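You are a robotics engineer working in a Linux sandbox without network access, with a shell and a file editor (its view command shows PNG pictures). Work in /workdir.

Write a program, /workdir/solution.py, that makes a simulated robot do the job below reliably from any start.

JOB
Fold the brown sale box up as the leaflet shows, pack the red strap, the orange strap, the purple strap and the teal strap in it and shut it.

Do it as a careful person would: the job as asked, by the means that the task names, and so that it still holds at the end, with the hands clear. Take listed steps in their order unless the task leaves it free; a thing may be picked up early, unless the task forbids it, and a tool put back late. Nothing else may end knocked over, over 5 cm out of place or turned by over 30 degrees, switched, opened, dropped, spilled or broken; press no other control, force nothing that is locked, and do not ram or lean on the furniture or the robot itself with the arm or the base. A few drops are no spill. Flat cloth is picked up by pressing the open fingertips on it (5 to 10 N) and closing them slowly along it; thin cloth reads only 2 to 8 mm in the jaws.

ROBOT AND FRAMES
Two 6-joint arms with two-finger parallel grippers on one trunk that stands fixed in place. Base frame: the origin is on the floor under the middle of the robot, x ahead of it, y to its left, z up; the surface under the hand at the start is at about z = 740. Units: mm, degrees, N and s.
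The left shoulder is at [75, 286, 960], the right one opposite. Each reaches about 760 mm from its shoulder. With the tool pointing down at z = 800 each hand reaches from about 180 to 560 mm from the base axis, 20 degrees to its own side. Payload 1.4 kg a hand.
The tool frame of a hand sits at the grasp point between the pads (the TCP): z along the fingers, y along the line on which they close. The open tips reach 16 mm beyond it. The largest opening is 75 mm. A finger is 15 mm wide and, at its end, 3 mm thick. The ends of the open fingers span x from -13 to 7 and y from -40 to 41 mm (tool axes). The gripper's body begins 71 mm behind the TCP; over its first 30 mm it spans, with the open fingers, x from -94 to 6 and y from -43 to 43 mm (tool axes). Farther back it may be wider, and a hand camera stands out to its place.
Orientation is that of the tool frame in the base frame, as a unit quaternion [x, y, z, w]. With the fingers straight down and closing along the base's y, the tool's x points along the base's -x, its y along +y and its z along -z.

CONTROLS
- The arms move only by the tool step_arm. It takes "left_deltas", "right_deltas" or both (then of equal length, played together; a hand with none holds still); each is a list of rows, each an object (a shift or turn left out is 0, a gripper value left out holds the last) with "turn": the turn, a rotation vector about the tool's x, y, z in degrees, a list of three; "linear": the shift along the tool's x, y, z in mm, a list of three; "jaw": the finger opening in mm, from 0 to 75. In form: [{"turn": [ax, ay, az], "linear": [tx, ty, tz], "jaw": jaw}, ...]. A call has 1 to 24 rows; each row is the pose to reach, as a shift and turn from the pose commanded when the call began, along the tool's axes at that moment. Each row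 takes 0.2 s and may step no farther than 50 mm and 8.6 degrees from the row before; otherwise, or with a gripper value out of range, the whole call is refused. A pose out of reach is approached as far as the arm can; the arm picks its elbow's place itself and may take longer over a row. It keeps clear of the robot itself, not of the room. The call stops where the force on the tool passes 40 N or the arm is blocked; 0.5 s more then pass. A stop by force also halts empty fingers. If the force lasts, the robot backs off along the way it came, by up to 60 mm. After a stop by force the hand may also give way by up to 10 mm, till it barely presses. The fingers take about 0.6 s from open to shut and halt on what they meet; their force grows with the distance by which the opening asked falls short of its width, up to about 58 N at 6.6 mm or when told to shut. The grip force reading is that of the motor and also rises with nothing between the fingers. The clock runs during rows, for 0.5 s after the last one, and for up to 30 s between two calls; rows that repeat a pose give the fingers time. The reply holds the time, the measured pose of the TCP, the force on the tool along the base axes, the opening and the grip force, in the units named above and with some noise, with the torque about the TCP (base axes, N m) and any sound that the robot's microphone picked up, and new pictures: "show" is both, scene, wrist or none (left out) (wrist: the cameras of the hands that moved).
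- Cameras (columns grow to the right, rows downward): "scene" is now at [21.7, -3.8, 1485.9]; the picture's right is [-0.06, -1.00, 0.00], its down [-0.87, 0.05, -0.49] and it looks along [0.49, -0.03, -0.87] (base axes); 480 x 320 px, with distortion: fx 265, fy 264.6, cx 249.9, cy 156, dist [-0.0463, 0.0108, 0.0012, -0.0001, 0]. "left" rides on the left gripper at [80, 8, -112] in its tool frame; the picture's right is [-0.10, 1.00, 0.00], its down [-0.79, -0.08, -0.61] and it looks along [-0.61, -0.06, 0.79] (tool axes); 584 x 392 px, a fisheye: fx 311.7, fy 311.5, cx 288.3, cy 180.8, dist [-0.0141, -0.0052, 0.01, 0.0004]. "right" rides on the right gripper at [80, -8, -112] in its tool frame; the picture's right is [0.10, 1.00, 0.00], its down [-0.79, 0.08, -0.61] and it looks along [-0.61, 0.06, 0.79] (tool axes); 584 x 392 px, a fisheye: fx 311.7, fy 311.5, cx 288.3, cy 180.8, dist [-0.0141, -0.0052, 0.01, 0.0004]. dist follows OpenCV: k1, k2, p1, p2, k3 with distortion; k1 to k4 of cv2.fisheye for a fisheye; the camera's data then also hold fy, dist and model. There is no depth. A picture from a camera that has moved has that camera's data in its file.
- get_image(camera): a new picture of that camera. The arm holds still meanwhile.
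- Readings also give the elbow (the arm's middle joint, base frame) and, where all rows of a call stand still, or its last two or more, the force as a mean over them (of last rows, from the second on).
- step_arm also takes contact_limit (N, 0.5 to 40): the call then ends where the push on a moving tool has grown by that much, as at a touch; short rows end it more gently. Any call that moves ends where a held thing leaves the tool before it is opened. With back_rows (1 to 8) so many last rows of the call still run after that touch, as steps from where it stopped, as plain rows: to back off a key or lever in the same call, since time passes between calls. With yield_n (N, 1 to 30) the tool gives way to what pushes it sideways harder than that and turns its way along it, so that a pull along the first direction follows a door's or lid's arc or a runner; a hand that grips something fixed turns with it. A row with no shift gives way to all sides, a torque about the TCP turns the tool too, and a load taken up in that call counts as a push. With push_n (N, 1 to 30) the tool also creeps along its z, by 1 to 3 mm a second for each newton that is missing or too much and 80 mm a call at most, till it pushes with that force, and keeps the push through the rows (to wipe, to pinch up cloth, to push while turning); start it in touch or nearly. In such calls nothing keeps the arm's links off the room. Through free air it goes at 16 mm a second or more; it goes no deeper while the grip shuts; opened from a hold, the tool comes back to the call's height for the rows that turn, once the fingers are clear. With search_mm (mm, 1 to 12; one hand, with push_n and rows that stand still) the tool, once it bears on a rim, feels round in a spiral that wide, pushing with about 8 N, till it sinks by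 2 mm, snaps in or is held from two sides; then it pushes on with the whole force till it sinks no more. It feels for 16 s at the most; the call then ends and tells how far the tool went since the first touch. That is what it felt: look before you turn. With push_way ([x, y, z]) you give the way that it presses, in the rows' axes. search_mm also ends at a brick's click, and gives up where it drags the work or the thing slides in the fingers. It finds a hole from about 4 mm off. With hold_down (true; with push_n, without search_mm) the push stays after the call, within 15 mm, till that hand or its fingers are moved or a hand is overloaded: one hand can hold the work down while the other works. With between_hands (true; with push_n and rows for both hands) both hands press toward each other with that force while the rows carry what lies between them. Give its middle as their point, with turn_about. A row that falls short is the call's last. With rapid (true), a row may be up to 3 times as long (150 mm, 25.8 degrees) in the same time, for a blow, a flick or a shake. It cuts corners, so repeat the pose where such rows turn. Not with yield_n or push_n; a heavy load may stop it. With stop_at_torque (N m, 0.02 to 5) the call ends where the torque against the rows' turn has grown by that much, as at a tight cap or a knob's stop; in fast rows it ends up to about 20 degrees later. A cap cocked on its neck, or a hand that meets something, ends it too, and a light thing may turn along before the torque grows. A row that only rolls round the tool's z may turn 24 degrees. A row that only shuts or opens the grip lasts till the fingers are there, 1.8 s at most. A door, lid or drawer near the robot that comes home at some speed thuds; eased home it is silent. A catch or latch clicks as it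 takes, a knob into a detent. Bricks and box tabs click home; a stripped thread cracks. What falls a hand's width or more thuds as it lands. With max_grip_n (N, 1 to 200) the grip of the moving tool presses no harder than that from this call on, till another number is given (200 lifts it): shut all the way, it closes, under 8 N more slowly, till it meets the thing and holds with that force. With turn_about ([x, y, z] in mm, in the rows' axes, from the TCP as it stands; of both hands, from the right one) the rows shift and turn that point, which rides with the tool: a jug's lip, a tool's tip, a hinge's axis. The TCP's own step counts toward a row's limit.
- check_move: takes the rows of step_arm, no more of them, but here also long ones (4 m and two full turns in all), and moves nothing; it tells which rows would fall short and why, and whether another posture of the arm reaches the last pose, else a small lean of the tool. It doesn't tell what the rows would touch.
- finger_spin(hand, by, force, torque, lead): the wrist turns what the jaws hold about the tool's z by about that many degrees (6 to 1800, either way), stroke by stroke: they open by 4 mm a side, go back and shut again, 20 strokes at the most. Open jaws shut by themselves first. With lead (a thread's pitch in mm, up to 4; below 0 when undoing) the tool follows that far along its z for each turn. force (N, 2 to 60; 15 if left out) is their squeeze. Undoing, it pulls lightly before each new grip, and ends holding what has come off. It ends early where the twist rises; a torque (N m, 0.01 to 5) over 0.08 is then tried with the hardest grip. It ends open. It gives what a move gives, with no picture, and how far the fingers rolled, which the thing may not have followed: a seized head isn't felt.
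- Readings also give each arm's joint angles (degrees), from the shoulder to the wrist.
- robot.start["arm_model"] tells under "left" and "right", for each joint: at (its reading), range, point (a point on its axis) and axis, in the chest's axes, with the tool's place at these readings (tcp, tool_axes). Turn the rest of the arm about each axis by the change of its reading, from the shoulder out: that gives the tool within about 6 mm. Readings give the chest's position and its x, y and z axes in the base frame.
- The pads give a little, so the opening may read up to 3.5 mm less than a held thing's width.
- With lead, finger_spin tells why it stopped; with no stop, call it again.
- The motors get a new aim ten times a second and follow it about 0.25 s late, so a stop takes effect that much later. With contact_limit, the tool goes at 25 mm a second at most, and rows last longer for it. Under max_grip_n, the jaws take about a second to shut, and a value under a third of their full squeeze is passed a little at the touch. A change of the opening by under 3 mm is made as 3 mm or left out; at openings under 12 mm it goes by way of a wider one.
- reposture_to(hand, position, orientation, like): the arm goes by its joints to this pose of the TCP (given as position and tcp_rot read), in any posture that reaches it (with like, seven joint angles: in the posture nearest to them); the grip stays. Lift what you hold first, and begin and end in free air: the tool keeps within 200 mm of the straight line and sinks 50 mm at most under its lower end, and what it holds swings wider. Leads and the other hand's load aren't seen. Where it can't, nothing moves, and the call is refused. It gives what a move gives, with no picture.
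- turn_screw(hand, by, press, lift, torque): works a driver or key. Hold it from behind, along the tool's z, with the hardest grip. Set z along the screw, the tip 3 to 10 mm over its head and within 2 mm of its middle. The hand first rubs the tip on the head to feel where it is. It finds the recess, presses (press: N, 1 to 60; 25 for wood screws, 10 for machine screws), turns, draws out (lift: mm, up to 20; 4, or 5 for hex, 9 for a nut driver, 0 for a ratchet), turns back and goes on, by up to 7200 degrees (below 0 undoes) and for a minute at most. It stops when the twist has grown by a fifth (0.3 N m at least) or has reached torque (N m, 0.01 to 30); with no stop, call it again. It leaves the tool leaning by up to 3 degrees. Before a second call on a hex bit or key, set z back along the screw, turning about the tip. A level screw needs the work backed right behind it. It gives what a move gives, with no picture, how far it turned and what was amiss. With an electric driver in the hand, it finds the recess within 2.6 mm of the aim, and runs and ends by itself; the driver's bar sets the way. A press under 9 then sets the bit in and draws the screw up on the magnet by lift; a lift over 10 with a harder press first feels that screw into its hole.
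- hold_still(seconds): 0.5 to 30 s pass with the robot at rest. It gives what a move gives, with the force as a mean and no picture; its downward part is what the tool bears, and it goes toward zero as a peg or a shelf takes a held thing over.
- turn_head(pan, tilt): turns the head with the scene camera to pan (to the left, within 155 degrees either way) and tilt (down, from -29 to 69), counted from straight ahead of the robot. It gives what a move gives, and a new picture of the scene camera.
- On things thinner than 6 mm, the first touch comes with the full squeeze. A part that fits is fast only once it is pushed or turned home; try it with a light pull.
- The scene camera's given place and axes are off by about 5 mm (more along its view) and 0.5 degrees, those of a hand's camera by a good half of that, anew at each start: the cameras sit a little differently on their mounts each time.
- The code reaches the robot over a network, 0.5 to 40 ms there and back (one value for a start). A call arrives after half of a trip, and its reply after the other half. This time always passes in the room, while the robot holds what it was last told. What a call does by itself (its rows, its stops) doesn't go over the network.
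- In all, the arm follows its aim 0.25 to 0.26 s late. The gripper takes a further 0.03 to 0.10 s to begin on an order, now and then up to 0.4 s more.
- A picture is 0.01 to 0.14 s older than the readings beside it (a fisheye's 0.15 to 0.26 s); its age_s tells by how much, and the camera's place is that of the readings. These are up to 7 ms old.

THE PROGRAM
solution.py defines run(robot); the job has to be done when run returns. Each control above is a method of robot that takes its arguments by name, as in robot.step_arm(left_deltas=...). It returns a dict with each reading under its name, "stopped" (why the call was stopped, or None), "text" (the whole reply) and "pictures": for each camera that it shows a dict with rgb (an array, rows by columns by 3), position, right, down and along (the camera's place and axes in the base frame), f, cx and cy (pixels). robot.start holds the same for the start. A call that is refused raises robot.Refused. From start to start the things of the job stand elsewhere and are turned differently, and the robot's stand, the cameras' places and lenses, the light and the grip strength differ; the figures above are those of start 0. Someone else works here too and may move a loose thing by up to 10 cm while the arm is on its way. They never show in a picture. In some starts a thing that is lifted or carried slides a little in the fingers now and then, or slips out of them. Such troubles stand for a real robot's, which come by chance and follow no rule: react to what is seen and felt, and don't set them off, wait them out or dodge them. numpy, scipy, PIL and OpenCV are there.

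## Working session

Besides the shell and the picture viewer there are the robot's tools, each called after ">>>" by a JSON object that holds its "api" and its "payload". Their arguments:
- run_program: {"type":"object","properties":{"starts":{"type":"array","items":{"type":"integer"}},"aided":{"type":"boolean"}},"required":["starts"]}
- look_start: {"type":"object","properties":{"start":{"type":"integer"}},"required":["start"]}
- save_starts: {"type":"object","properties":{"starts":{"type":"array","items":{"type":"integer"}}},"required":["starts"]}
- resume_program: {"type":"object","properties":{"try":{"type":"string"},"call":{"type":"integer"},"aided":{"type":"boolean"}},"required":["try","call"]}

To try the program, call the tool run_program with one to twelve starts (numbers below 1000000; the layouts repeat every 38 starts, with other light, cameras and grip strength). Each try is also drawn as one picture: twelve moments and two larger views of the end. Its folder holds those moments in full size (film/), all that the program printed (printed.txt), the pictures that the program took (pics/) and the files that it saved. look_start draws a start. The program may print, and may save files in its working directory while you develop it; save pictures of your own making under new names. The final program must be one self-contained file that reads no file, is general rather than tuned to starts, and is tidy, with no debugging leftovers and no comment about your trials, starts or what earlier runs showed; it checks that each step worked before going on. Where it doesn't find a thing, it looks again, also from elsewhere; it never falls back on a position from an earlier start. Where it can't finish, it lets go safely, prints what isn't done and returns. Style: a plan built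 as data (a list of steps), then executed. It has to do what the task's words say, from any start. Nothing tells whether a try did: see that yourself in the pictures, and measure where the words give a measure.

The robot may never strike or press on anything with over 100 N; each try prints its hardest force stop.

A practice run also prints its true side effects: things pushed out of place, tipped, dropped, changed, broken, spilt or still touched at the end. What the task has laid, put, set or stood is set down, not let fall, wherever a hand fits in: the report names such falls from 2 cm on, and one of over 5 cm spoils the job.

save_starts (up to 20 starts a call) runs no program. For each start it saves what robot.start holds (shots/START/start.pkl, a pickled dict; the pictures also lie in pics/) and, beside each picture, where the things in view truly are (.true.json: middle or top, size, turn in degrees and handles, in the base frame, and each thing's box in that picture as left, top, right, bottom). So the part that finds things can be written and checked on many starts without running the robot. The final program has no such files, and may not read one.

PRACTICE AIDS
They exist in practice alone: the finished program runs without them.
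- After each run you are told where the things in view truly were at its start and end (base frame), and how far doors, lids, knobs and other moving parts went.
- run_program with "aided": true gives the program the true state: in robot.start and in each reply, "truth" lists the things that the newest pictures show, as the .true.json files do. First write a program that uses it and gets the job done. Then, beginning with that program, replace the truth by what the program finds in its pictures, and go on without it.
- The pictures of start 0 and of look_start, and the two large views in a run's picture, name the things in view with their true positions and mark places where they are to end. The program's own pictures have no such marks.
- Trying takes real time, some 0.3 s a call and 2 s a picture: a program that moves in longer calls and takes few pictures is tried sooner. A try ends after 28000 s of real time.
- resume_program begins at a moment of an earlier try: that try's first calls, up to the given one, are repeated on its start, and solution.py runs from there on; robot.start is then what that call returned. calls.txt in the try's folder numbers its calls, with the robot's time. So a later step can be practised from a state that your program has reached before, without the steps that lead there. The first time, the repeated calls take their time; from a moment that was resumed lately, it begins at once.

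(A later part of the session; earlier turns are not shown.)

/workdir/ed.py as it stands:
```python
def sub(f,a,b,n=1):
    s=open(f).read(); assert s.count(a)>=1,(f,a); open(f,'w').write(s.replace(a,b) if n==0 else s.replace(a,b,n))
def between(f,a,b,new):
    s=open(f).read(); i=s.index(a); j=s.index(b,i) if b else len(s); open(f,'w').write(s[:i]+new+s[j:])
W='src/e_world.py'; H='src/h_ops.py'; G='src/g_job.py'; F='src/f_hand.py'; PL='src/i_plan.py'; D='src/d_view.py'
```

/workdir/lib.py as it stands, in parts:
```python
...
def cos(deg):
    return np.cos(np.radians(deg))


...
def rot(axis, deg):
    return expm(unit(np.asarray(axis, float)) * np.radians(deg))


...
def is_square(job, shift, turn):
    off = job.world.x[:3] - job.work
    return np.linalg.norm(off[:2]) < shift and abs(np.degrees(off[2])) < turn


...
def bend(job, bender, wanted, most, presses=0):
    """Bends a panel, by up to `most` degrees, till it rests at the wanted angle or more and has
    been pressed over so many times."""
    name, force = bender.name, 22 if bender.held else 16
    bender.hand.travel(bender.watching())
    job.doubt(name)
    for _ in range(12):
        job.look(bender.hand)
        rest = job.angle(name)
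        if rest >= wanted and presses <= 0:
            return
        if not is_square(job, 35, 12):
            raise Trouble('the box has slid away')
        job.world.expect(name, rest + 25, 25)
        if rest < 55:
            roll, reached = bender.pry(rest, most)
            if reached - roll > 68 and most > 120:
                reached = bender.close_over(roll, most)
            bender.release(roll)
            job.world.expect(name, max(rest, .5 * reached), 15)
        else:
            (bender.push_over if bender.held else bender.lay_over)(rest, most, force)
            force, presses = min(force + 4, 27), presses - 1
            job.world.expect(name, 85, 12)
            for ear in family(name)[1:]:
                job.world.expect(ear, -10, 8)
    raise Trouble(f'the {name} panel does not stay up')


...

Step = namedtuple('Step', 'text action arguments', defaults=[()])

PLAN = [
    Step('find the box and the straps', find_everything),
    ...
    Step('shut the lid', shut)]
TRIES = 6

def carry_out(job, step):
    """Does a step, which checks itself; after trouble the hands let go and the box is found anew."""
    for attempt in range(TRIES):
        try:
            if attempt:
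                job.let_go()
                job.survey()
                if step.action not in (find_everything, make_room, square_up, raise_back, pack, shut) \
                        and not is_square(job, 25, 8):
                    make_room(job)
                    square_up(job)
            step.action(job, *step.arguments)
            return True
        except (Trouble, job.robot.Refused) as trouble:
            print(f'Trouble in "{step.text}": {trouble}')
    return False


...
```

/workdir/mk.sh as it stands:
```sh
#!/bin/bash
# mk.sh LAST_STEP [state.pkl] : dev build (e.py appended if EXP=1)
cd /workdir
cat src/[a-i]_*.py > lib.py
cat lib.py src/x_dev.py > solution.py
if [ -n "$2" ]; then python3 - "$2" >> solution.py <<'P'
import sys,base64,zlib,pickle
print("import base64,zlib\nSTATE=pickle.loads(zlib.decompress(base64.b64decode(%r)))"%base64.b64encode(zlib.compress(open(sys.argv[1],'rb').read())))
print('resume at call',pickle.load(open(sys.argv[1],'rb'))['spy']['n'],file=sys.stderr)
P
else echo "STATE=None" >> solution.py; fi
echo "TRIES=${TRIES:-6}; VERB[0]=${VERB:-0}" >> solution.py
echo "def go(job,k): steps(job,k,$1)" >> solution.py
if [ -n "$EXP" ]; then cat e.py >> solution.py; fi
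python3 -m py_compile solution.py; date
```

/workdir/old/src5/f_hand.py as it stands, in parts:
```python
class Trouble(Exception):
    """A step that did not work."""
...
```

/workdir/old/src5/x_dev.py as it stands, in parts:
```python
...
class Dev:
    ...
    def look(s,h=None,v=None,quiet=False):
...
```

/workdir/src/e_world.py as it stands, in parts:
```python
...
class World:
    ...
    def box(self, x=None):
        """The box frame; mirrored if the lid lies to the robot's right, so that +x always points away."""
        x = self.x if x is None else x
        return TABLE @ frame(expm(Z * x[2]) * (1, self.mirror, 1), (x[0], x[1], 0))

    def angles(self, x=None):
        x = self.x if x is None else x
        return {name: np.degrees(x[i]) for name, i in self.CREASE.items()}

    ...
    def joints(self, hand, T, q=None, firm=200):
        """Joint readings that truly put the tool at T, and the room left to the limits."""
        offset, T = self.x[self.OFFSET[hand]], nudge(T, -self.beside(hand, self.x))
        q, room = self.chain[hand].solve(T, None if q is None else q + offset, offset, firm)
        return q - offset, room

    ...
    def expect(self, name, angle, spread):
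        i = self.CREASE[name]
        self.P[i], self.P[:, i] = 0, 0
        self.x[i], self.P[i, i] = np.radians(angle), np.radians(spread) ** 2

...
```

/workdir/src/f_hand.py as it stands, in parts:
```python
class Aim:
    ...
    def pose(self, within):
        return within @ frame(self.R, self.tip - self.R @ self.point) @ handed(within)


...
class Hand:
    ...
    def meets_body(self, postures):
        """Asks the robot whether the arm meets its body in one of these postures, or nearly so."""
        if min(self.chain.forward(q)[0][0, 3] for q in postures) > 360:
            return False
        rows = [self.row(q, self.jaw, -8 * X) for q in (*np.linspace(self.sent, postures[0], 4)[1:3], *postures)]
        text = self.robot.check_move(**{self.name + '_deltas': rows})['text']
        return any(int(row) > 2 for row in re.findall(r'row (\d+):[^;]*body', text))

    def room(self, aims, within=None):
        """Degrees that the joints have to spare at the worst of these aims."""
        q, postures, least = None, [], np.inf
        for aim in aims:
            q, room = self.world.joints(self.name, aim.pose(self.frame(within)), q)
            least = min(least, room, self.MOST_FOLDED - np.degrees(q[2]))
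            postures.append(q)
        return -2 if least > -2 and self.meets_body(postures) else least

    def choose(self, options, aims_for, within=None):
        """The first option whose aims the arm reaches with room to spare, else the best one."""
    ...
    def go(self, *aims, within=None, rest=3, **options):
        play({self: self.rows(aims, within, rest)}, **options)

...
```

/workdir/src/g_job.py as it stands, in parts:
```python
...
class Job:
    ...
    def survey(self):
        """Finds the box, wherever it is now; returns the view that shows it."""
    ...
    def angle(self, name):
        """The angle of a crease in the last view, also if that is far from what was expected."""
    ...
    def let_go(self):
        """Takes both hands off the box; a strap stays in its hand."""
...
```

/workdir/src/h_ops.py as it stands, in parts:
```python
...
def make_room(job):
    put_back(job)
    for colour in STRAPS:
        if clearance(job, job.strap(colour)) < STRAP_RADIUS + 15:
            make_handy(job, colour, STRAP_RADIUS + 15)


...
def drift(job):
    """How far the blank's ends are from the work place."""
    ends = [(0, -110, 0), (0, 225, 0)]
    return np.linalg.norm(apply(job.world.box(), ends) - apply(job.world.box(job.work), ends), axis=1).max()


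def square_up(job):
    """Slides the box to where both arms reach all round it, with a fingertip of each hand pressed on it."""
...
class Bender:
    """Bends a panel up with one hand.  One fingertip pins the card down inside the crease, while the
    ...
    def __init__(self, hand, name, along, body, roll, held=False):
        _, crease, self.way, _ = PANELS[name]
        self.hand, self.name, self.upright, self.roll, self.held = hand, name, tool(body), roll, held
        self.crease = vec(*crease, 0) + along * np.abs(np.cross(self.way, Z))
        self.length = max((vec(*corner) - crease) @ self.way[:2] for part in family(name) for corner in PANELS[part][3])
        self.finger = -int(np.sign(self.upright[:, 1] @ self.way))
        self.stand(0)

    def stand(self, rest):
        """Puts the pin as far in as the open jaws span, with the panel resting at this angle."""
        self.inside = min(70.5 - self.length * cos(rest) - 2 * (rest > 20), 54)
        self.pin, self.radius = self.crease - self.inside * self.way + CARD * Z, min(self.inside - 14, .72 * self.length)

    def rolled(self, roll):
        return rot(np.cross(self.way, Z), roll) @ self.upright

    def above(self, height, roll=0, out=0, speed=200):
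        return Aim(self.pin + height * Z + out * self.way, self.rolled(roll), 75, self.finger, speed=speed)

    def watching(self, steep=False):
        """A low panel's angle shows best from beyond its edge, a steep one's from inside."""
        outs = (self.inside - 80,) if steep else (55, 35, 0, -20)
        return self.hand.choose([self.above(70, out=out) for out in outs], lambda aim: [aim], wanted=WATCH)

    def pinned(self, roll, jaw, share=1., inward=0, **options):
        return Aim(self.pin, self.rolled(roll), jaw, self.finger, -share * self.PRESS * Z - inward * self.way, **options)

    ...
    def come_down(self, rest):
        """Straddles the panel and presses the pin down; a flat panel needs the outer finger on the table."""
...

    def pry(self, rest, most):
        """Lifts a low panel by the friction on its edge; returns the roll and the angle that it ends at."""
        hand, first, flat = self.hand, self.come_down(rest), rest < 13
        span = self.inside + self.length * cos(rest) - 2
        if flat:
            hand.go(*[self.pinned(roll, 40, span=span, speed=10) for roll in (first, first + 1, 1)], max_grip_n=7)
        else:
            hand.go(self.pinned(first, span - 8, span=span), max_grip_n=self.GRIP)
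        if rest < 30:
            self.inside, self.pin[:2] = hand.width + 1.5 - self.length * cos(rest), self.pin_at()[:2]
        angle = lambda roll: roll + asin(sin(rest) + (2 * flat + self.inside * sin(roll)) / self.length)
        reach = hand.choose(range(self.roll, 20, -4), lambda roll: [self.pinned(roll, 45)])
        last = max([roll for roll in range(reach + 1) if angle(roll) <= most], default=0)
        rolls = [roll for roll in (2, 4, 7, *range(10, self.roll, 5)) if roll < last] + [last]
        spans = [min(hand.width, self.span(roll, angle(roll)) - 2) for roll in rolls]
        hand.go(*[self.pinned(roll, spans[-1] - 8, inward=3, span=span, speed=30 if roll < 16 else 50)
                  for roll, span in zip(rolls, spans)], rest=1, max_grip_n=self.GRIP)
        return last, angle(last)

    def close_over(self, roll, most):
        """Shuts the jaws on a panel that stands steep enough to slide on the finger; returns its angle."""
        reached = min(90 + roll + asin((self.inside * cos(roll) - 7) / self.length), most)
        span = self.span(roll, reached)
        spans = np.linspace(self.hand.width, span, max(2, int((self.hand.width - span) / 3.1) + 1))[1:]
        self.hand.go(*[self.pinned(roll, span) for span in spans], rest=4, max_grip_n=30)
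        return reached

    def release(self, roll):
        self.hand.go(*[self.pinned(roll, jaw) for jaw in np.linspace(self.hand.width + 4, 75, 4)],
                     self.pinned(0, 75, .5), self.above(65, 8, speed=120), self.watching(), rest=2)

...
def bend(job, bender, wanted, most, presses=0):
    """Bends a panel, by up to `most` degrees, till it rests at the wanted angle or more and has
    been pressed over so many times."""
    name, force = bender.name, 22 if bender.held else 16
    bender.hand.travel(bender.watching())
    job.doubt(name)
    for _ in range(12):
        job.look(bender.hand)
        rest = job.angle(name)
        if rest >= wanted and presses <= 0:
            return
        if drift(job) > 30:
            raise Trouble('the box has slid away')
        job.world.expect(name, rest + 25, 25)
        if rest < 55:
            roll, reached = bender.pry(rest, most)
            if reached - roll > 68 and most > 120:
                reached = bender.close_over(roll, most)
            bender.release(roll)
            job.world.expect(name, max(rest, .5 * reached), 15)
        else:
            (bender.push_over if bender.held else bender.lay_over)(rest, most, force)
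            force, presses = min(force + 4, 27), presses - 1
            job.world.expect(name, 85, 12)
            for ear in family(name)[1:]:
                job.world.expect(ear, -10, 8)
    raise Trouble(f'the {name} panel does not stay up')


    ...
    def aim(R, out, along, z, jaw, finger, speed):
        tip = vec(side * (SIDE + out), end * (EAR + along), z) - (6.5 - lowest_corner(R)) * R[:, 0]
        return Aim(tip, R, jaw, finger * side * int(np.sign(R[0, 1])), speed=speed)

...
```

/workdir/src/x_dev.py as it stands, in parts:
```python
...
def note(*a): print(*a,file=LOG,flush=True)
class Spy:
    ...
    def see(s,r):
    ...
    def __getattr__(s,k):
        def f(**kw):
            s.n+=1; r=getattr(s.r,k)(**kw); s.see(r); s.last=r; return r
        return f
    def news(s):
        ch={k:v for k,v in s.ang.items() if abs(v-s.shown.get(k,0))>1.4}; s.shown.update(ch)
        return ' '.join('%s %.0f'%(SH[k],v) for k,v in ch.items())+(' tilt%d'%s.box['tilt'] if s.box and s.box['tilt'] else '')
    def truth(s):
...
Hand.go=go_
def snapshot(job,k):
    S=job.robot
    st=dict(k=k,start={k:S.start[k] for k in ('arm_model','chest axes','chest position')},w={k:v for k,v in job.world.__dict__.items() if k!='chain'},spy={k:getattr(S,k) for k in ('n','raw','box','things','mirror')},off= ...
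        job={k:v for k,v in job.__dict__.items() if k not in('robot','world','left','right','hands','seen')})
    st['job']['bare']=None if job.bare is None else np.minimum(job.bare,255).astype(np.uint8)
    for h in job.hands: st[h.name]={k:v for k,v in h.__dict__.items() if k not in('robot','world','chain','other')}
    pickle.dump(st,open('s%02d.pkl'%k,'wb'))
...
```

```bash
cd /workdir; python3 - <<'E'
from ed import *
between(F,"        text = self.robot.check_move","    def room(",'''        return 'body' in self.robot.check_move(**{self.name + '_deltas': rows})['text']

    def elbow(self, aim):
        return np.degrees(self.world.joints(self.name, aim.pose(self.world.box()))[0][2])

''')
sub(F,"return -2 if least > -2 and self.meets_body(postures) else least","return min(least, 5) - 7 if least > -3 and self.meets_body(postures) else least")
between(H,"    def watching","    def pinned",'''    def watching(self, steep=False):
        """A low panel's angle shows best from beyond its edge, a steep one's from inside."""
        aims = [self.above(70, out=out) for out in ((self.inside - 80,) if steep else (55, 35, 15, 0, -20))]
        return self.hand.choose([aim for aim in aims if self.hand.elbow(aim) > 50] or aims[-1:], lambda aim: [aim])

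''')
sub(H,"""        self.stand(0)

""","""        self.trim = 0
        self.stand(0)

""")
sub(H,"return rot(np.cross(self.way, Z), roll) @ self.upright","return rot(np.cross(self.way, Z), roll + self.trim) @ self.upright")
between(H,"    def pry(","        if rest < 30:",'''    def balance(self, roll):
        """Trims the roll till both fingertips bear: the more the outer one does, the more the tool is pushed inward."""
        for _ in range(2):
            excess = -3.5 - self.hand.force @ self.hand.world.box()[:3, :3] @ self.way
            if abs(excess) > 2:
                self.trim = np.clip(self.trim + np.clip(excess / 3, -1.5, 2.5), -3, 6)
                self.hand.go(self.pinned(roll, 75))

    def pry(self, rest, most):
        """Lifts a low panel by the friction on its edge; returns the roll that it ends at, and the panel's
        angle there, or None if it has slipped off."""
        hand, first, flat = self.hand, self.come_down(rest), rest < 13
        span = self.inside + self.length * cos(rest) - 2
        if flat:
            self.balance(first)
            hand.go(*[self.pinned(roll, 40, span=span, speed=10) for roll in (first, first, first, first + 1, 1)],
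                    max_grip_n=7)
        else:
            hand.go(self.pinned(first, span - 8, span=span), max_grip_n=self.GRIP)
''')
sub(H,"        return last, angle(last)\n","        return last, angle(last) if hand.width > spans[-1] - 5 else None\n")
between(H,"        if not is_square(job, 35" if 0 else "        if drift(job) > 30:","        else:\n            (bender.push",'''        if drift(job) > 30:
            raise Trouble('the box has slid away')
        if rest < 13:
            bender.hand.go(bender.above(25, speed=120))
            job.look(bender.hand)
        job.world.expect(name, rest + 25, 25)
        if rest < 55:
            roll, reached = bender.pry(rest, most)
            if reached and reached - roll > 68 and most > 120:
                reached = bender.close_over(roll, most)
            bender.release(roll)
            job.world.expect(name, max(rest, .5 * (reached or 0)), 15)
''')
between(PL,"Step = ","PLAN = [","""Step = namedtuple('Step', 'text action arguments', defaults=[()])

""")
between(PL,"TRIES = 6","            step.action(job",'''AT_WORK_PLACE = (fold_side, crease_top, tuck_ear, true_up, roll_front, crease_on_lid, raise_back)
TRIES = 8


def carry_out(job, step):
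    """Does a step, which checks itself; after trouble the hands let go and the box is found anew."""
    for attempt in range(TRIES):
        try:
            if attempt:
                job.let_go()
                job.survey()
            if step.action in AT_WORK_PLACE and drift(job) > 20 and job.world.angles()['back'] < 10:
                job.let_go()
                make_room(job)
                square_up(job)
''')
X='src/x_dev.py'
sub(X,"            s.n+=1; r=getattr(s.r,k)(**kw); s.see(r)","""            s.n+=1; r=getattr(s.r,k)(**kw)
            if k=='check_move':
                if 'every row' not in r['text']: note('   chk',r['text'][:230])
                return r
            s.see(r)""")
sub(X,"def snapshot(","""_bal=Bender.balance
def bal(b,roll): _bal(b,roll); note('    trim %.1f elbow %.0f'%(b.trim,np.degrees(b.hand.q[2])))
Bender.balance=bal
def snapshot(""")
E
sed -i 's/TRIES:-6/TRIES:-8/' mk.sh; ./mk.sh 21; grep -n "is_square" src/*.py; sed -n '/^def play/,$p' src/f_hand.py
```

```text
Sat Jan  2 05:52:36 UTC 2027
def play(rows, **options):
    """Sends joint commands for one hand or both.  Card that slides out from between the fingers
    stops the rows, and so may a lagging arm; then they are taken up again."""
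    first, lagged = next(iter(rows)), False
    while any(rows.values()):
        for hand in 3 * (first, first.other):
            if not hand.in_step:
                hand.command_anew()
        for hand in rows:
            hand.sent = hand.sent if hand.in_step else hand.q
        deltas, sent, left = {}, {hand: hand.sent for hand in rows}, []
        while len(left) < 24 and any(rows.values()):
            whole = True
            for hand, commands in rows.items():
                q, jaw = commands[0] if commands else (sent[hand], hand.jaw)
                d = gap(hand.chain.forward(q)[0], hand.chain.forward(sent[hand])[0])
                parts = int(max(np.linalg.norm(d[:3]) / 48, np.degrees(np.linalg.norm(d[3:])) / 8.3)) + 1
                sent[hand], whole = sent[hand] + (q - sent[hand]) / parts, whole and parts == 1
                deltas.setdefault(hand.name + '_deltas', []).append(hand.row(sent[hand], jaw))
            left.append(rows)
            rows = {hand: commands[whole:] for hand, commands in rows.items()}
        stop = first.take(first.robot.step_arm(**deltas, **options))
        for hand in rows:
            hand.sent = sent[hand]
        if stop:
            lags = 'blocked' in stop and not lagged and all(np.linalg.norm(hand.force) < 15 for hand in rows)
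            row, lagged = re.search(r'row (\d+)', stop), lagged or lags
            if not (row and (lags or 'held thing left' in stop)):
                for hand in rows:
                    hand.forget()
                raise Trouble(stop)
            rows = left[min(int(row[1]), len(left)) - 1]
            for hand, commands in rows.items():
                hand.sent = commands[0][0] if commands else hand.sent
```

>>> {"api": "run_program", "payload": {"starts": [24,12,10,3,5,8], "aided": true}}

```text
start 24: the program ran to its end; ended at 1138 s after 601 calls; force stops 0; side effects: none; picture: runs/120_start24/film.png
truly, at the start (base frame, mm): brown sale box middle [487.0, 45.0, 741.0], turned -11.0 degrees; red strap middle [723.0, 442.0, 750.0], turned -10.0 degrees; brown sale box inside top [487.0, 47.0, 743.0], turned -11.0 degrees; orange strap middle [560.0, 458.0, 750.0], turned 11.0 degrees; purple strap middle [464.0, -203.0, 750.0], turned 115.0 degrees; teal strap middle [616.0, -372.0, 750.0], turned 121.0 degrees; brown sale box left back ear middle [403.0, 173.0, 741.0], turned to 0.0 degrees (shut 90.0, open 0.0); brown sale box left side middle [382.0, 65.0, 741.0], turned to 0.0 degrees (shut 90.0, open 0.0); brown sale box left lid wing middle [433.0, 280.0, 741.0], turned to 0.0 degrees (shut 90.0, open 0.0); brown sale box back wall middle [507.0, 155.0, 741.0], turned to -0.0 degrees (shut 90.0, open 0.0); brown sale box left front ear middle [362.0, -46.0, 741.0], turned to -0.0 degrees (shut 90.0, open 0.0); brown sale box lid middle [527.0, 259.0, 741.0], turned to 0.0 degrees (shut 90.0, open 0.0); brown sale box inner wall middle [456.0, -119.0, 741.0], turned to 0.0 degrees (shut 90.0, open 0.0); brown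 sale box wall top middle [461.0, -92.0, 741.0], turned to -0.0 degrees (shut 90.0, open 0.0); brown sale box front wall middle [466.0, -64.0, 741.0], turned to -0.0 degrees (shut 90.0, open 0.0); brown sale box right back ear middle [611.0, 135.0, 741.0], turned to 0.0 degrees (shut 90.0, open 0.0)
truly, at the end (base frame, mm): brown sale box middle [419.0, -96.0, 741.0], turned -2.0 degrees; red strap middle [444.0, -65.0, 753.0], turned -66.0 degrees; brown sale box inside top [419.0, -94.0, 743.0], turned -2.0 degrees; orange strap middle [389.0, -65.0, 753.0], turned -58.0 degrees; purple strap middle [445.0, -131.0, 753.0], turned 139.0 degrees; brown sale box left front ear middle [364.0, -177.0, 766.0], turned to 89.6 degrees (shut 90.0, open 0.0); brown sale box wall top middle [416.0, -179.0, 790.0], turned to 91.6 degrees (shut 90.0, open 0.0); brown sale box front wall middle [416.0, -183.0, 766.0], turned to 89.4 degrees (shut 90.0, open 0.0); brown sale box inner wall middle [416.0, -175.0, 766.0], turned to 87.6 degrees (shut 90.0, open 0.0); brown sale box left side middle [338.0, -93.0, 766.0], turned to 89.5 degrees (shut 90.0, open 0.0); brown sale box left lid wing middle [342.0, -91.0, 768.0], turned to 87.8 degrees (shut 90.0, open 0.0); brown sale box lid middle [419.0, -91.0, 787.0], turned to 92.0 degrees (shut 90.0, open 0.0); blue cable middle [469.0, -555.0, 743.0]; brown sale box right lid wing middle [494.0, -96.0, 768.0], turned to 96.0 degrees (shut 90.0, open 0.0); brown sale box left back ear middle [368.0, -12.0, 766.0], turned to 91.8 degrees (shut 90.0, open 0.0); brown sale box right side middle [501.0, -99.0, 766.0], turned to 89.5 degrees (shut 90.0, open 0.0)
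truly, parts that move: brown sale box left back ear turns from 90 (shut) to 0 (open) degrees: 0 at the start, -37.2 to 172 on the way, 91.8 at the end; brown sale box left side turns from 90 (shut) to 0 (open) degrees: 0 at the start, 0 to 151.6 on the way, 89.5 at the end; brown sale box left lid wing turns from 90 (shut) to 0 (open) degrees: 0 at the start, 0 to 89 on the way, 87.8 at the end; brown sale box back wall turns from 90 (shut) to 0 (open) degrees: -0 at the start, -0.1 to 90.5 on the way, 90.5 at the end; brown sale box left front ear turns from 90 (shut) to 0 (open) degrees: -0 at the start, -36.8 to 166.6 on the way, 89.6 at the end; brown sale box lid turns from 90 (shut) to 0 (open) degrees: 0 at the start, -0.8 to 92 on the way, 92 at the end; brown sale box inner wall turns from 90 (shut) to 0 (open) degrees: 0 at the start, 0 to 107.2 on the way, 87.6 at the end; brown sale box wall top turns from 90 (shut) to 0 (open) degrees: -0 at the start, -0 to 97 on the way, 91.6 at the end

start 12: the program ran to its end; ended at 1121 s after 565 calls; force stops 0; side effects: none; picture: runs/120_start12/film.png
truly, at the start (base frame, mm): brown sale box middle [493.0, -55.0, 741.0], turned 12.0 degrees; red strap middle [664.0, 323.0, 750.0], turned 43.0 degrees; brown sale box inside top [492.0, -53.0, 743.0], turned 12.0 degrees; orange strap middle [637.0, 197.0, 750.0], turned -127.0 degrees; purple strap middle [483.0, -421.0, 750.0], turned 162.0 degrees; teal strap middle [598.0, -467.0, 750.0], turned 54.0 degrees; brown sale box left lid wing middle [355.0, 142.0, 741.0], turned to 0.0 degrees (shut 90.0, open 0.0); brown sale box left back ear middle [367.0, 33.0, 741.0], turned to 0.0 degrees (shut 90.0, open 0.0); brown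 sale box left front ear middle [411.0, -186.0, 741.0], turned to -0.0 degrees (shut 90.0, open 0.0); brown sale box lid middle [449.0, 158.0, 741.0], turned to 0.0 degrees (shut 90.0, open 0.0); brown sale box back wall middle [470.0, 54.0, 741.0], turned to -0.0 degrees (shut 90.0, open 0.0); brown sale box left side middle [389.0, -76.0, 741.0], turned to 0.0 degrees (shut 90.0, open 0.0); brown sale box lid flap middle [429.0, 258.0, 741.0], turned to 0.0 degrees (shut 90.0, open 0.0); brown sale box front wall middle [515.0, -164.0, 741.0], turned to -0.0 degrees (shut 90.0, open 0.0); brown sale box wall top middle [520.0, -191.0, 741.0], turned to -0.0 degrees (shut 90.0, open 0.0); brown sale box inner wall middle [526.0, -218.0, 741.0], turned to 0.0 degrees (shut 90.0, open 0.0)
truly, at the end (base frame, mm): brown sale box middle [433.0, -128.0, 741.0], turned -2.0 degrees; red strap middle [459.0, -97.0, 753.0], turned -6.0 degrees; brown sale box inside top [433.0, -126.0, 743.0], turned -2.0 degrees; orange strap middle [397.0, -93.0, 753.0], turned -164.0 degrees; purple strap middle [461.0, -161.0, 753.0], turned -138.0 degrees; teal strap middle [398.0, -159.0, 753.0], turned 115.0 degrees; brown sale box wall top middle [430.0, -211.0, 791.0], turned to 90.0 degrees (shut 90.0, open 0.0); brown sale box front wall middle [430.0, -215.0, 766.0], turned to 89.4 degrees (shut 90.0, open 0.0); brown sale box inner wall middle [430.0, -207.0, 766.0], turned to 89.1 degrees (shut 90.0, open 0.0); brown sale box left side middle [351.0, -125.0, 766.0], turned to 89.6 degrees (shut 90.0, open 0.0); brown sale box left lid wing middle [355.0, -123.0, 768.0], turned to 87.8 degrees (shut 90.0, open 0.0); brown sale box lid middle [433.0, -123.0, 787.0], turned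 to 91.9 degrees (shut 90.0, open 0.0); brown sale box left back ear middle [381.0, -44.0, 766.0], turned to 92.9 degrees (shut 90.0, open 0.0); brown sale box right lid wing middle [507.0, -128.0, 768.0], turned to 97.0 degrees (shut 90.0, open 0.0); brown sale box right side middle [514.0, -130.0, 766.0], turned to 89.4 degrees (shut 90.0, open 0.0); brown sale box back wall middle [435.0, -41.0, 766.0], turned to 90.5 degrees (shut 90.0, open 0.0)
truly, parts that move: brown sale box left lid wing turns from 90 (shut) to 0 (open) degrees: 0 at the start, 0 to 101.3 on the way, 87.8 at the end; brown sale box left back ear turns from 90 (shut) to 0 (open) degrees: 0 at the start, -34 to 172 on the way, 92.9 at the end; brown sale box left front ear turns from 90 (shut) to 0 (open) degrees: -0 at the start, -33.7 to 164.5 on the way, 89.6 at the end; brown sale box lid turns from 90 (shut) to 0 (open) degrees: 0 at the start, -0.8 to 91.9 on the way, 91.9 at the end; brown sale box back wall turns from 90 (shut) to 0 (open) degrees: -0 at the start, -0.1 to 90.5 on the way, 90.5 at the end; brown sale box left side turns from 90 (shut) to 0 (open) degrees: 0 at the start, 0 to 150.7 on the way, 89.6 at the end; brown sale box lid flap turns from 90 (shut) to 0 (open) degrees: 0 at the start, 0 to 172 on the way, 95.4 at the end; brown sale box front wall turns from 90 (shut) to 0 (open) degrees: -0 at the start, -0.2 to 90.6 on the way, 89.4 at the end

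start 10: the program ran to its end; ended at 1322 s after 678 calls; force stops 0; side effects: none; picture: runs/120_start10/film.png
truly, at the start (base frame, mm): brown sale box middle [486.0, -52.0, 741.0], turned -178.0 degrees; red strap middle [370.0, 278.0, 750.0], turned -118.0 degrees; brown sale box inside top [486.0, -54.0, 743.0], turned -178.0 degrees; orange strap middle [595.0, 251.0, 750.0], turned 139.0 degrees; purple strap middle [395.0, -474.0, 750.0], turned 54.0 degrees; teal strap middle [559.0, -474.0, 750.0], turned -100.0 degrees; brown sale box right lid wing middle [396.0, -275.0, 741.0], turned to 0.0 degrees (shut 90.0, open 0.0); brown sale box right back ear middle [383.0, -165.0, 741.0], turned to 0.0 degrees (shut 90.0, open 0.0); brown sale box right front ear middle [377.0, 58.0, 741.0], turned to -0.0 degrees (shut 90.0, open 0.0); brown sale box right side middle [380.0, -55.0, 741.0], turned to 0.0 degrees (shut 90.0, open 0.0); brown sale box lid middle [492.0, -269.0, 741.0], turned to 0.0 degrees (shut 90.0, open 0.0); brown sale box back wall middle [489.0, -163.0, 741.0], turned to -0.0 degrees (shut 90.0, open 0.0); brown sale box front wall middle [483.0, 59.0, 741.0], turned to -0.0 degrees (shut 90.0, open 0.0); brown sale box wall top middle [482.0, 87.0, 741.0], turned to -0.0 degrees (shut 90.0, open 0.0); brown sale box lid flap middle [495.0, -370.0, 741.0], turned to 0.0 degrees (shut 90.0, open 0.0); brown sale box inner wall middle [481.0, 115.0, 741.0], turned to 0.0 degrees (shut 90.0, open 0.0)
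truly, at the end (base frame, mm): brown sale box middle [409.0, 22.0, 741.0], turned -180.0 degrees; red strap middle [433.0, 52.0, 753.0], turned -160.0 degrees; brown sale box inside top [409.0, 20.0, 743.0], turned -180.0 degrees; orange strap middle [375.0, 56.0, 753.0], turned 100.0 degrees; purple strap middle [434.0, -8.0, 753.0], turned 126.0 degrees; teal strap middle [371.0, -18.0, 753.0], turned -33.0 degrees; brown sale box wall top middle [408.0, 105.0, 790.0], turned to 90.7 degrees (shut 90.0, open 0.0); brown sale box front wall middle [408.0, 108.0, 766.0], turned to 89.4 degrees (shut 90.0, open 0.0); brown sale box inner wall middle [408.0, 101.0, 766.0], turned to 88.4 degrees (shut 90.0, open 0.0); brown sale box lid flap middle [408.0, 95.0, 764.0], turned to 96.6 degrees (shut 90.0, open 0.0); brown sale box right back ear middle [355.0, -60.0, 766.0], turned to 93.9 degrees (shut 90.0, open 0.0); brown sale box back wall middle [409.0, -65.0, 766.0], turned to 90.4 degrees (shut 90.0, open 0.0); brown sale box right side middle [327.0, 21.0, 766.0], turned to 89.6 degrees (shut 90.0, open 0.0); brown sale box right lid wing middle [331.0, 19.0, 768.0], turned to 87.8 degrees (shut 90.0, open 0.0); brown sale box lid middle [409.0, 17.0, 787.0], turned to 92.0 degrees (shut 90.0, open 0.0); brown sale box left back ear middle [463.0, -61.0, 766.0], turned to 90.0 degrees (shut 90.0, open 0.0)
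truly, parts that move: brown sale box right lid wing turns from 90 (shut) to 0 (open) degrees: 0 at the start, 0 to 104.4 on the way, 87.8 at the end; brown sale box right back ear turns from 90 (shut) to 0 (open) degrees: 0 at the start, -32.2 to 172 on the way, 93.9 at the end; brown sale box right front ear turns from 90 (shut) to 0 (open) degrees: -0 at the start, -31.9 to 171.1 on the way, 89.6 at the end; brown sale box right side turns from 90 (shut) to 0 (open) degrees: 0 at the start, 0 to 150.2 on the way, 89.6 at the end; brown sale box lid turns from 90 (shut) to 0 (open) degrees: 0 at the start, -0.7 to 92 on the way, 92 at the end; brown sale box back wall turns from 90 (shut) to 0 (open) degrees: -0 at the start, -0.2 to 90.4 on the way, 90.4 at the end; brown sale box front wall turns from 90 (shut) to 0 (open) degrees: -0 at the start, -0.1 to 91.3 on the way, 89.4 at the end; brown sale box wall top turns from 90 (shut) to 0 (open) degrees: -0 at the start, -0 to 97.2 on the way, 90.7 at the end
Trouble in "fold the far side up": the side+ panel does not show
Trouble in "fold the far side up": the side+ panel does not show

start 3: the program ran to its end; ended at 261 s after 173 calls; force stops 0; side effects: sale box is still touched; sale box lid is still touched; picture: runs/120_start3/film.png
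truly, at the start (base frame, mm): brown sale box middle [320.0, -61.0, 741.0], turned 20.0 degrees; red strap middle [523.0, 338.0, 750.0], turned 161.0 degrees; brown sale box inside top [320.0, -59.0, 743.0], turned 20.0 degrees; orange strap middle [388.0, 264.0, 750.0], turned 174.0 degrees; purple strap middle [371.0, -340.0, 750.0], turned 49.0 degrees; teal strap middle [455.0, -472.0, 750.0], turned -26.0 degrees; brown sale box back wall middle [281.0, 44.0, 741.0], turned to -0.0 degrees (shut 90.0, open 0.0); brown sale box left front ear middle [260.0, -203.0, 741.0], turned to -0.0 degrees (shut 90.0, open 0.0); brown sale box lid middle [244.0, 143.0, 741.0], turned to -0.0 degrees (shut 90.0, open 0.0); brown sale box front wall middle [359.0, -165.0, 741.0], turned to -0.0 degrees (shut 90.0, open 0.0); brown sale box wall top middle [369.0, -191.0, 741.0], turned to -0.0 degrees (shut 90.0, open 0.0); brown sale box right back ear middle [381.0, 80.0, 741.0], turned to 0.0 degrees (shut 90.0, open 0.0); brown sale box left side middle [221.0, -98.0, 741.0], turned to 0.0 degrees (shut 90.0, open 0.0); brown sale box right lid wing middle [333.0, 180.0, 741.0], turned to 0.0 degrees (shut 90.0, open 0.0); brown sale box left back ear middle [182.0, 6.0, 741.0], turned to 0.0 degrees (shut 90.0, open 0.0); brown sale box inner wall middle [379.0, -217.0, 741.0], turned to -0.0 degrees (shut 90.0, open 0.0)
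truly, at the end (base frame, mm): brown sale box middle [321.0, -62.0, 741.0], turned 21.0 degrees; red strap middle [523.0, 338.0, 750.0], turned 161.0 degrees; brown sale box inside top [320.0, -60.0, 743.0], turned 21.0 degrees; orange strap middle [388.0, 341.0, 750.0], turned -173.0 degrees; purple strap middle [308.0, -340.0, 750.0], turned 46.0 degrees; teal strap middle [455.0, -472.0, 750.0], turned -26.0 degrees; brown sale box lid middle [245.0, 142.0, 741.0], turned to -0.0 degrees (shut 90.0, open 0.0); brown sale box right lid wing middle [334.0, 178.0, 741.0], turned to 0.0 degrees (shut 90.0, open 0.0); brown sale box lid flap middle [209.0, 237.0, 741.0], turned to 0.0 degrees (shut 90.0, open 0.0); brown sale box front wall middle [360.0, -166.0, 742.0], turned to 0.0 degrees (shut 90.0, open 0.0); brown sale box left side middle [222.0, -99.0, 742.0], turned to 0.0 degrees (shut 90.0, open 0.0); brown sale box wall top middle [370.0, -192.0, 742.0], turned to -0.0 degrees (shut 90.0, open 0.0); brown sale box right side middle [420.0, -24.0, 742.0], turned to 0.0 degrees (shut 90.0, open 0.0); brown sale box left front ear middle [261.0, -204.0, 742.0], turned to 0.0 degrees (shut 90.0, open 0.0); brown sale box right front ear middle [460.0, -130.0, 742.0], turned to 0.0 degrees (shut 90.0, open 0.0); brown sale box inner wall middle [379.0, -218.0, 742.0], turned to -0.0 degrees (shut 90.0, open 0.0)
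truly, parts that move: brown sale box back wall turns from 90 (shut) to 0 (open) degrees: -0 at the start, -0 to -0 on the way, -0 at the end; brown sale box left front ear turns from 90 (shut) to 0 (open) degrees: -0 at the start, -0 to -0 on the way, 0 at the end; brown sale box lid turns from 90 (shut) to 0 (open) degrees: -0 at the start, -0 to -0 on the way, -0 at the end; brown sale box front wall turns from 90 (shut) to 0 (open) degrees: -0 at the start, -0 to -0 on the way, 0 at the end; brown sale box wall top turns from 90 (shut) to 0 (open) degrees: -0 at the start, -0 to -0 on the way, -0 at the end; brown sale box right back ear turns from 90 (shut) to 0 (open) degrees: 0 at the start, 0 to 0 on the way, 0 at the end; brown sale box left side turns from 90 (shut) to 0 (open) degrees: 0 at the start, 0 to 0 on the way, 0 at the end; brown sale box right lid wing turns from 90 (shut) to 0 (open) degrees: 0 at the start, 0 to 0 on the way, 0 at the end
Trouble in "slide the blank within reach": left hand out of reach, approached as far as the arm can: row 5 (row 5: the arm would meet the robot's body; short by 6.0 mm and 1.0 degrees)
Trouble in "slide the blank within reach": left hand out of reach, approached as far as the arm can: row 5 (row 5: the arm would meet the robot's body; short by 6.0 mm and 1.0 degrees)
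Trouble in "slide the blank within reach": left hand out of reach, approached as far as the arm can: row 5 (row 5: the arm would meet the robot's body; short by 6.0 mm and 1.0 degrees)
Trouble in "slide the blank within reach": left hand out of reach, approached as far as the arm can: row 5 (row 5: the arm would meet the robot's body; short by 7.0 mm and 1.0 degrees)
Trouble in "slide the blank within reach": left hand out of reach, approached as far as the arm can: row 5 (row 5: the arm would meet the robot's body; short by 8.0 mm and 1.0 degrees)
Trouble in "slide the blank within reach": left hand out of reach, approached as far as the arm can: row 5 (row 5: the arm would meet the robot's body; short by 8.0 mm and 1.0 degrees)
Trouble in "slide the blank within reach": left hand out of reach, approached as far as the arm can: row 5 (row 5: the arm would meet the robot's body; short by 8.0 mm and 1.0 degrees)
Trouble in "slide the blank within reach": left hand out of reach, approached as far as the arm can: row 5 (row 5: the arm would meet the robot's body; short by 6.0 mm and 1.0 degrees)
FAILED 2 slide the blank within reach

start 5: the program ran to its end; ended at 1120 s after 609 calls; force stops 0; side effects: none; picture: runs/120_start5/film.png
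truly, at the start (base frame, mm): brown sale box middle [366.0, -29.0, 741.0], turned 8.0 degrees; red strap middle [268.0, 355.0, 750.0], turned 99.0 degrees; brown sale box inside top [365.0, -27.0, 743.0], turned 8.0 degrees; orange strap middle [398.0, 370.0, 750.0], turned 134.0 degrees; purple strap middle [432.0, -364.0, 750.0], turned 59.0 degrees; teal strap middle [284.0, -292.0, 750.0], turned 43.0 degrees; brown sale box wall top middle [385.0, -166.0, 741.0], turned to -0.0 degrees (shut 90.0, open 0.0); brown sale box inner wall middle [389.0, -194.0, 741.0], turned to 0.0 degrees (shut 90.0, open 0.0); brown sale box front wall middle [381.0, -139.0, 741.0], turned to -0.0 degrees (shut 90.0, open 0.0); brown sale box left front ear middle [277.0, -155.0, 741.0], turned to -0.0 degrees (shut 90.0, open 0.0); brown sale box right front ear middle [487.0, -125.0, 741.0], turned to -0.0 degrees (shut 90.0, open 0.0); brown sale box left side middle [260.0, -44.0, 741.0], turned to 0.0 degrees (shut 90.0, open 0.0); brown sale box lid middle [334.0, 186.0, 741.0], turned to 0.0 degrees (shut 90.0, open 0.0); brown sale box left lid wing middle [239.0, 176.0, 741.0], turned to 0.0 degrees (shut 90.0, open 0.0); brown sale box back wall middle [350.0, 81.0, 741.0], turned to -0.0 degrees (shut 90.0, open 0.0); brown sale box left back ear middle [245.0, 66.0, 741.0], turned to 0.0 degrees (shut 90.0, open 0.0)
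truly, at the end (base frame, mm): brown sale box middle [396.0, -92.0, 741.0], turned 0.0 degrees; red strap middle [428.0, -59.0, 753.0], turned 31.0 degrees; brown sale box inside top [396.0, -90.0, 743.0], turned 0.0 degrees; orange strap middle [364.0, -61.0, 753.0], turned 75.0 degrees; teal strap middle [363.0, -126.0, 753.0], turned 86.0 degrees; brown sale box left front ear middle [344.0, -176.0, 766.0], turned to 89.6 degrees (shut 90.0, open 0.0); brown sale box wall top middle [396.0, -176.0, 790.0], turned to 90.6 degrees (shut 90.0, open 0.0); brown sale box front wall middle [396.0, -179.0, 766.0], turned to 89.4 degrees (shut 90.0, open 0.0); brown sale box inner wall middle [396.0, -172.0, 766.0], turned to 88.6 degrees (shut 90.0, open 0.0); brown sale box left side middle [315.0, -92.0, 766.0], turned to 89.6 degrees (shut 90.0, open 0.0); brown sale box left lid wing middle [319.0, -90.0, 768.0], turned to 87.8 degrees (shut 90.0, open 0.0); brown sale box lid middle [396.0, -87.0, 787.0], turned to 92.0 degrees (shut 90.0, open 0.0); blue cable middle [319.0, -605.0, 743.0]; blue plug middle [414.0, -582.0, 747.0], turned -90.0 degrees; brown sale box right lid wing middle [472.0, -90.0, 768.0], turned to 94.7 degrees (shut 90.0, open 0.0); brown sale box right side middle [478.0, -92.0, 766.0], turned to 89.5 degrees (shut 90.0, open 0.0)
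truly, parts that move: brown sale box wall top turns from 90 (shut) to 0 (open) degrees: -0 at the start, -0 to 94.6 on the way, 90.6 at the end; brown sale box inner wall turns from 90 (shut) to 0 (open) degrees: 0 at the start, 0 to 110.3 on the way, 88.6 at the end; brown sale box front wall turns from 90 (shut) to 0 (open) degrees: -0 at the start, -0.2 to 90.8 on the way, 89.4 at the end; brown sale box left front ear turns from 90 (shut) to 0 (open) degrees: -0 at the start, -36.4 to 165.6 on the way, 89.6 at the end; brown sale box right front ear turns from 90 (shut) to 0 (open) degrees: -0 at the start, -29.6 to 162.6 on the way, 89.6 at the end; brown sale box left side turns from 90 (shut) to 0 (open) degrees: 0 at the start, 0 to 151.5 on the way, 89.6 at the end; brown sale box lid turns from 90 (shut) to 0 (open) degrees: 0 at the start, -2.2 to 92 on the way, 92 at the end; brown sale box left lid wing turns from 90 (shut) to 0 (open) degrees: 0 at the start, 0 to 101.9 on the way, 87.8 at the end

start 8: the program ran to its end; ended at 1022 s after 546 calls; force stops 0; side effects: none; picture: runs/120_start8/film.png
truly, at the start (base frame, mm): brown sale box middle [349.0, -1.0, 741.0], turned 18.0 degrees; red strap middle [425.0, 312.0, 750.0], turned 24.0 degrees; brown sale box inside top [348.0, 1.0, 743.0], turned 18.0 degrees; orange strap middle [528.0, 312.0, 750.0], turned 81.0 degrees; purple strap middle [303.0, -272.0, 750.0], turned 40.0 degrees; teal strap middle [463.0, -252.0, 750.0], turned -49.0 degrees; brown sale box left front ear middle [282.0, -141.0, 741.0], turned to -0.0 degrees (shut 90.0, open 0.0); brown sale box front wall middle [383.0, -107.0, 741.0], turned to -0.0 degrees (shut 90.0, open 0.0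); brown sale box wall top middle [391.0, -133.0, 741.0], turned to -0.0 degrees (shut 90.0, open 0.0); brown sale box left side middle [248.0, -34.0, 741.0], turned to 0.0 degrees (shut 90.0, open 0.0); brown sale box inner wall middle [400.0, -159.0, 741.0], turned to 0.0 degrees (shut 90.0, open 0.0); brown sale box right lid wing middle [372.0, 238.0, 741.0], turned to 0.0 degrees (shut 90.0, open 0.0); brown sale box lid middle [282.0, 206.0, 741.0], turned to 0.0 degrees (shut 90.0, open 0.0); brown sale box right back ear middle [415.0, 137.0, 741.0], turned to 0.0 degrees (shut 90.0, open 0.0); brown sale box back wall middle [314.0, 105.0, 741.0], turned to -0.0 degrees (shut 90.0, open 0.0); brown sale box right front ear middle [484.0, -75.0, 741.0], turned to -0.0 degrees (shut 90.0, open 0.0)
truly, at the end (base frame, mm): brown sale box middle [400.0, -91.0, 741.0], turned -4.0 degrees; red strap middle [431.0, -61.0, 753.0], turned -31.0 degrees; brown sale box inside top [401.0, -90.0, 743.0], turned -4.0 degrees; orange strap middle [371.0, -58.0, 753.0], turned 30.0 degrees; purple strap middle [426.0, -119.0, 753.0], turned 84.0 degrees; teal strap middle [366.0, -122.0, 753.0], turned -15.0 degrees; brown sale box left front ear middle [342.0, -171.0, 766.0], turned to 89.6 degrees (shut 90.0, open 0.0); brown sale box wall top middle [394.0, -175.0, 790.0], turned to 90.8 degrees (shut 90.0, open 0.0); brown sale box front wall middle [394.0, -178.0, 766.0], turned to 89.4 degrees (shut 90.0, open 0.0); brown sale box inner wall middle [394.0, -171.0, 766.0], turned to 88.3 degrees (shut 90.0, open 0.0); blue cable middle [320.0, -555.0, 743.0]; brown sale box left side middle [319.0, -85.0, 766.0], turned to 89.6 degrees (shut 90.0, open 0.0);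 brown sale box left lid wing middle [323.0, -83.0, 768.0], turned to 87.8 degrees (shut 90.0, open 0.0); blue plug middle [415.0, -532.0, 747.0], turned -90.0 degrees; brown sale box lid middle [401.0, -87.0, 787.0], turned to 92.1 degrees (shut 90.0, open 0.0); blue plug middle [421.0, -577.0, 747.0], turned -90.0 degrees
truly, parts that move: brown sale box left front ear turns from 90 (shut) to 0 (open) degrees: -0 at the start, -32.8 to 167 on the way, 89.6 at the end; brown sale box front wall turns from 90 (shut) to 0 (open) degrees: -0 at the start, -0.2 to 90.6 on the way, 89.4 at the end; brown sale box wall top turns from 90 (shut) to 0 (open) degrees: -0 at the start, -0 to 96.9 on the way, 90.8 at the end; brown sale box left side turns from 90 (shut) to 0 (open) degrees: 0 at the start, 0 to 150.4 on the way, 89.6 at the end; brown sale box inner wall turns from 90 (shut) to 0 (open) degrees: 0 at the start, 0 to 106.2 on the way, 88.3 at the end; brown sale box right lid wing turns from 90 (shut) to 0 (open) degrees: 0 at the start, 0 to 171.1 on the way, 95.8 at the end; brown sale box lid turns from 90 (shut) to 0 (open) degrees: 0 at the start, -0.7 to 92.1 on the way, 92.1 at the end; brown sale box right back ear turns from 90 (shut) to 0 (open) degrees: 0 at the start, -28.2 to 162.4 on the way, 86.9 at the end
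```

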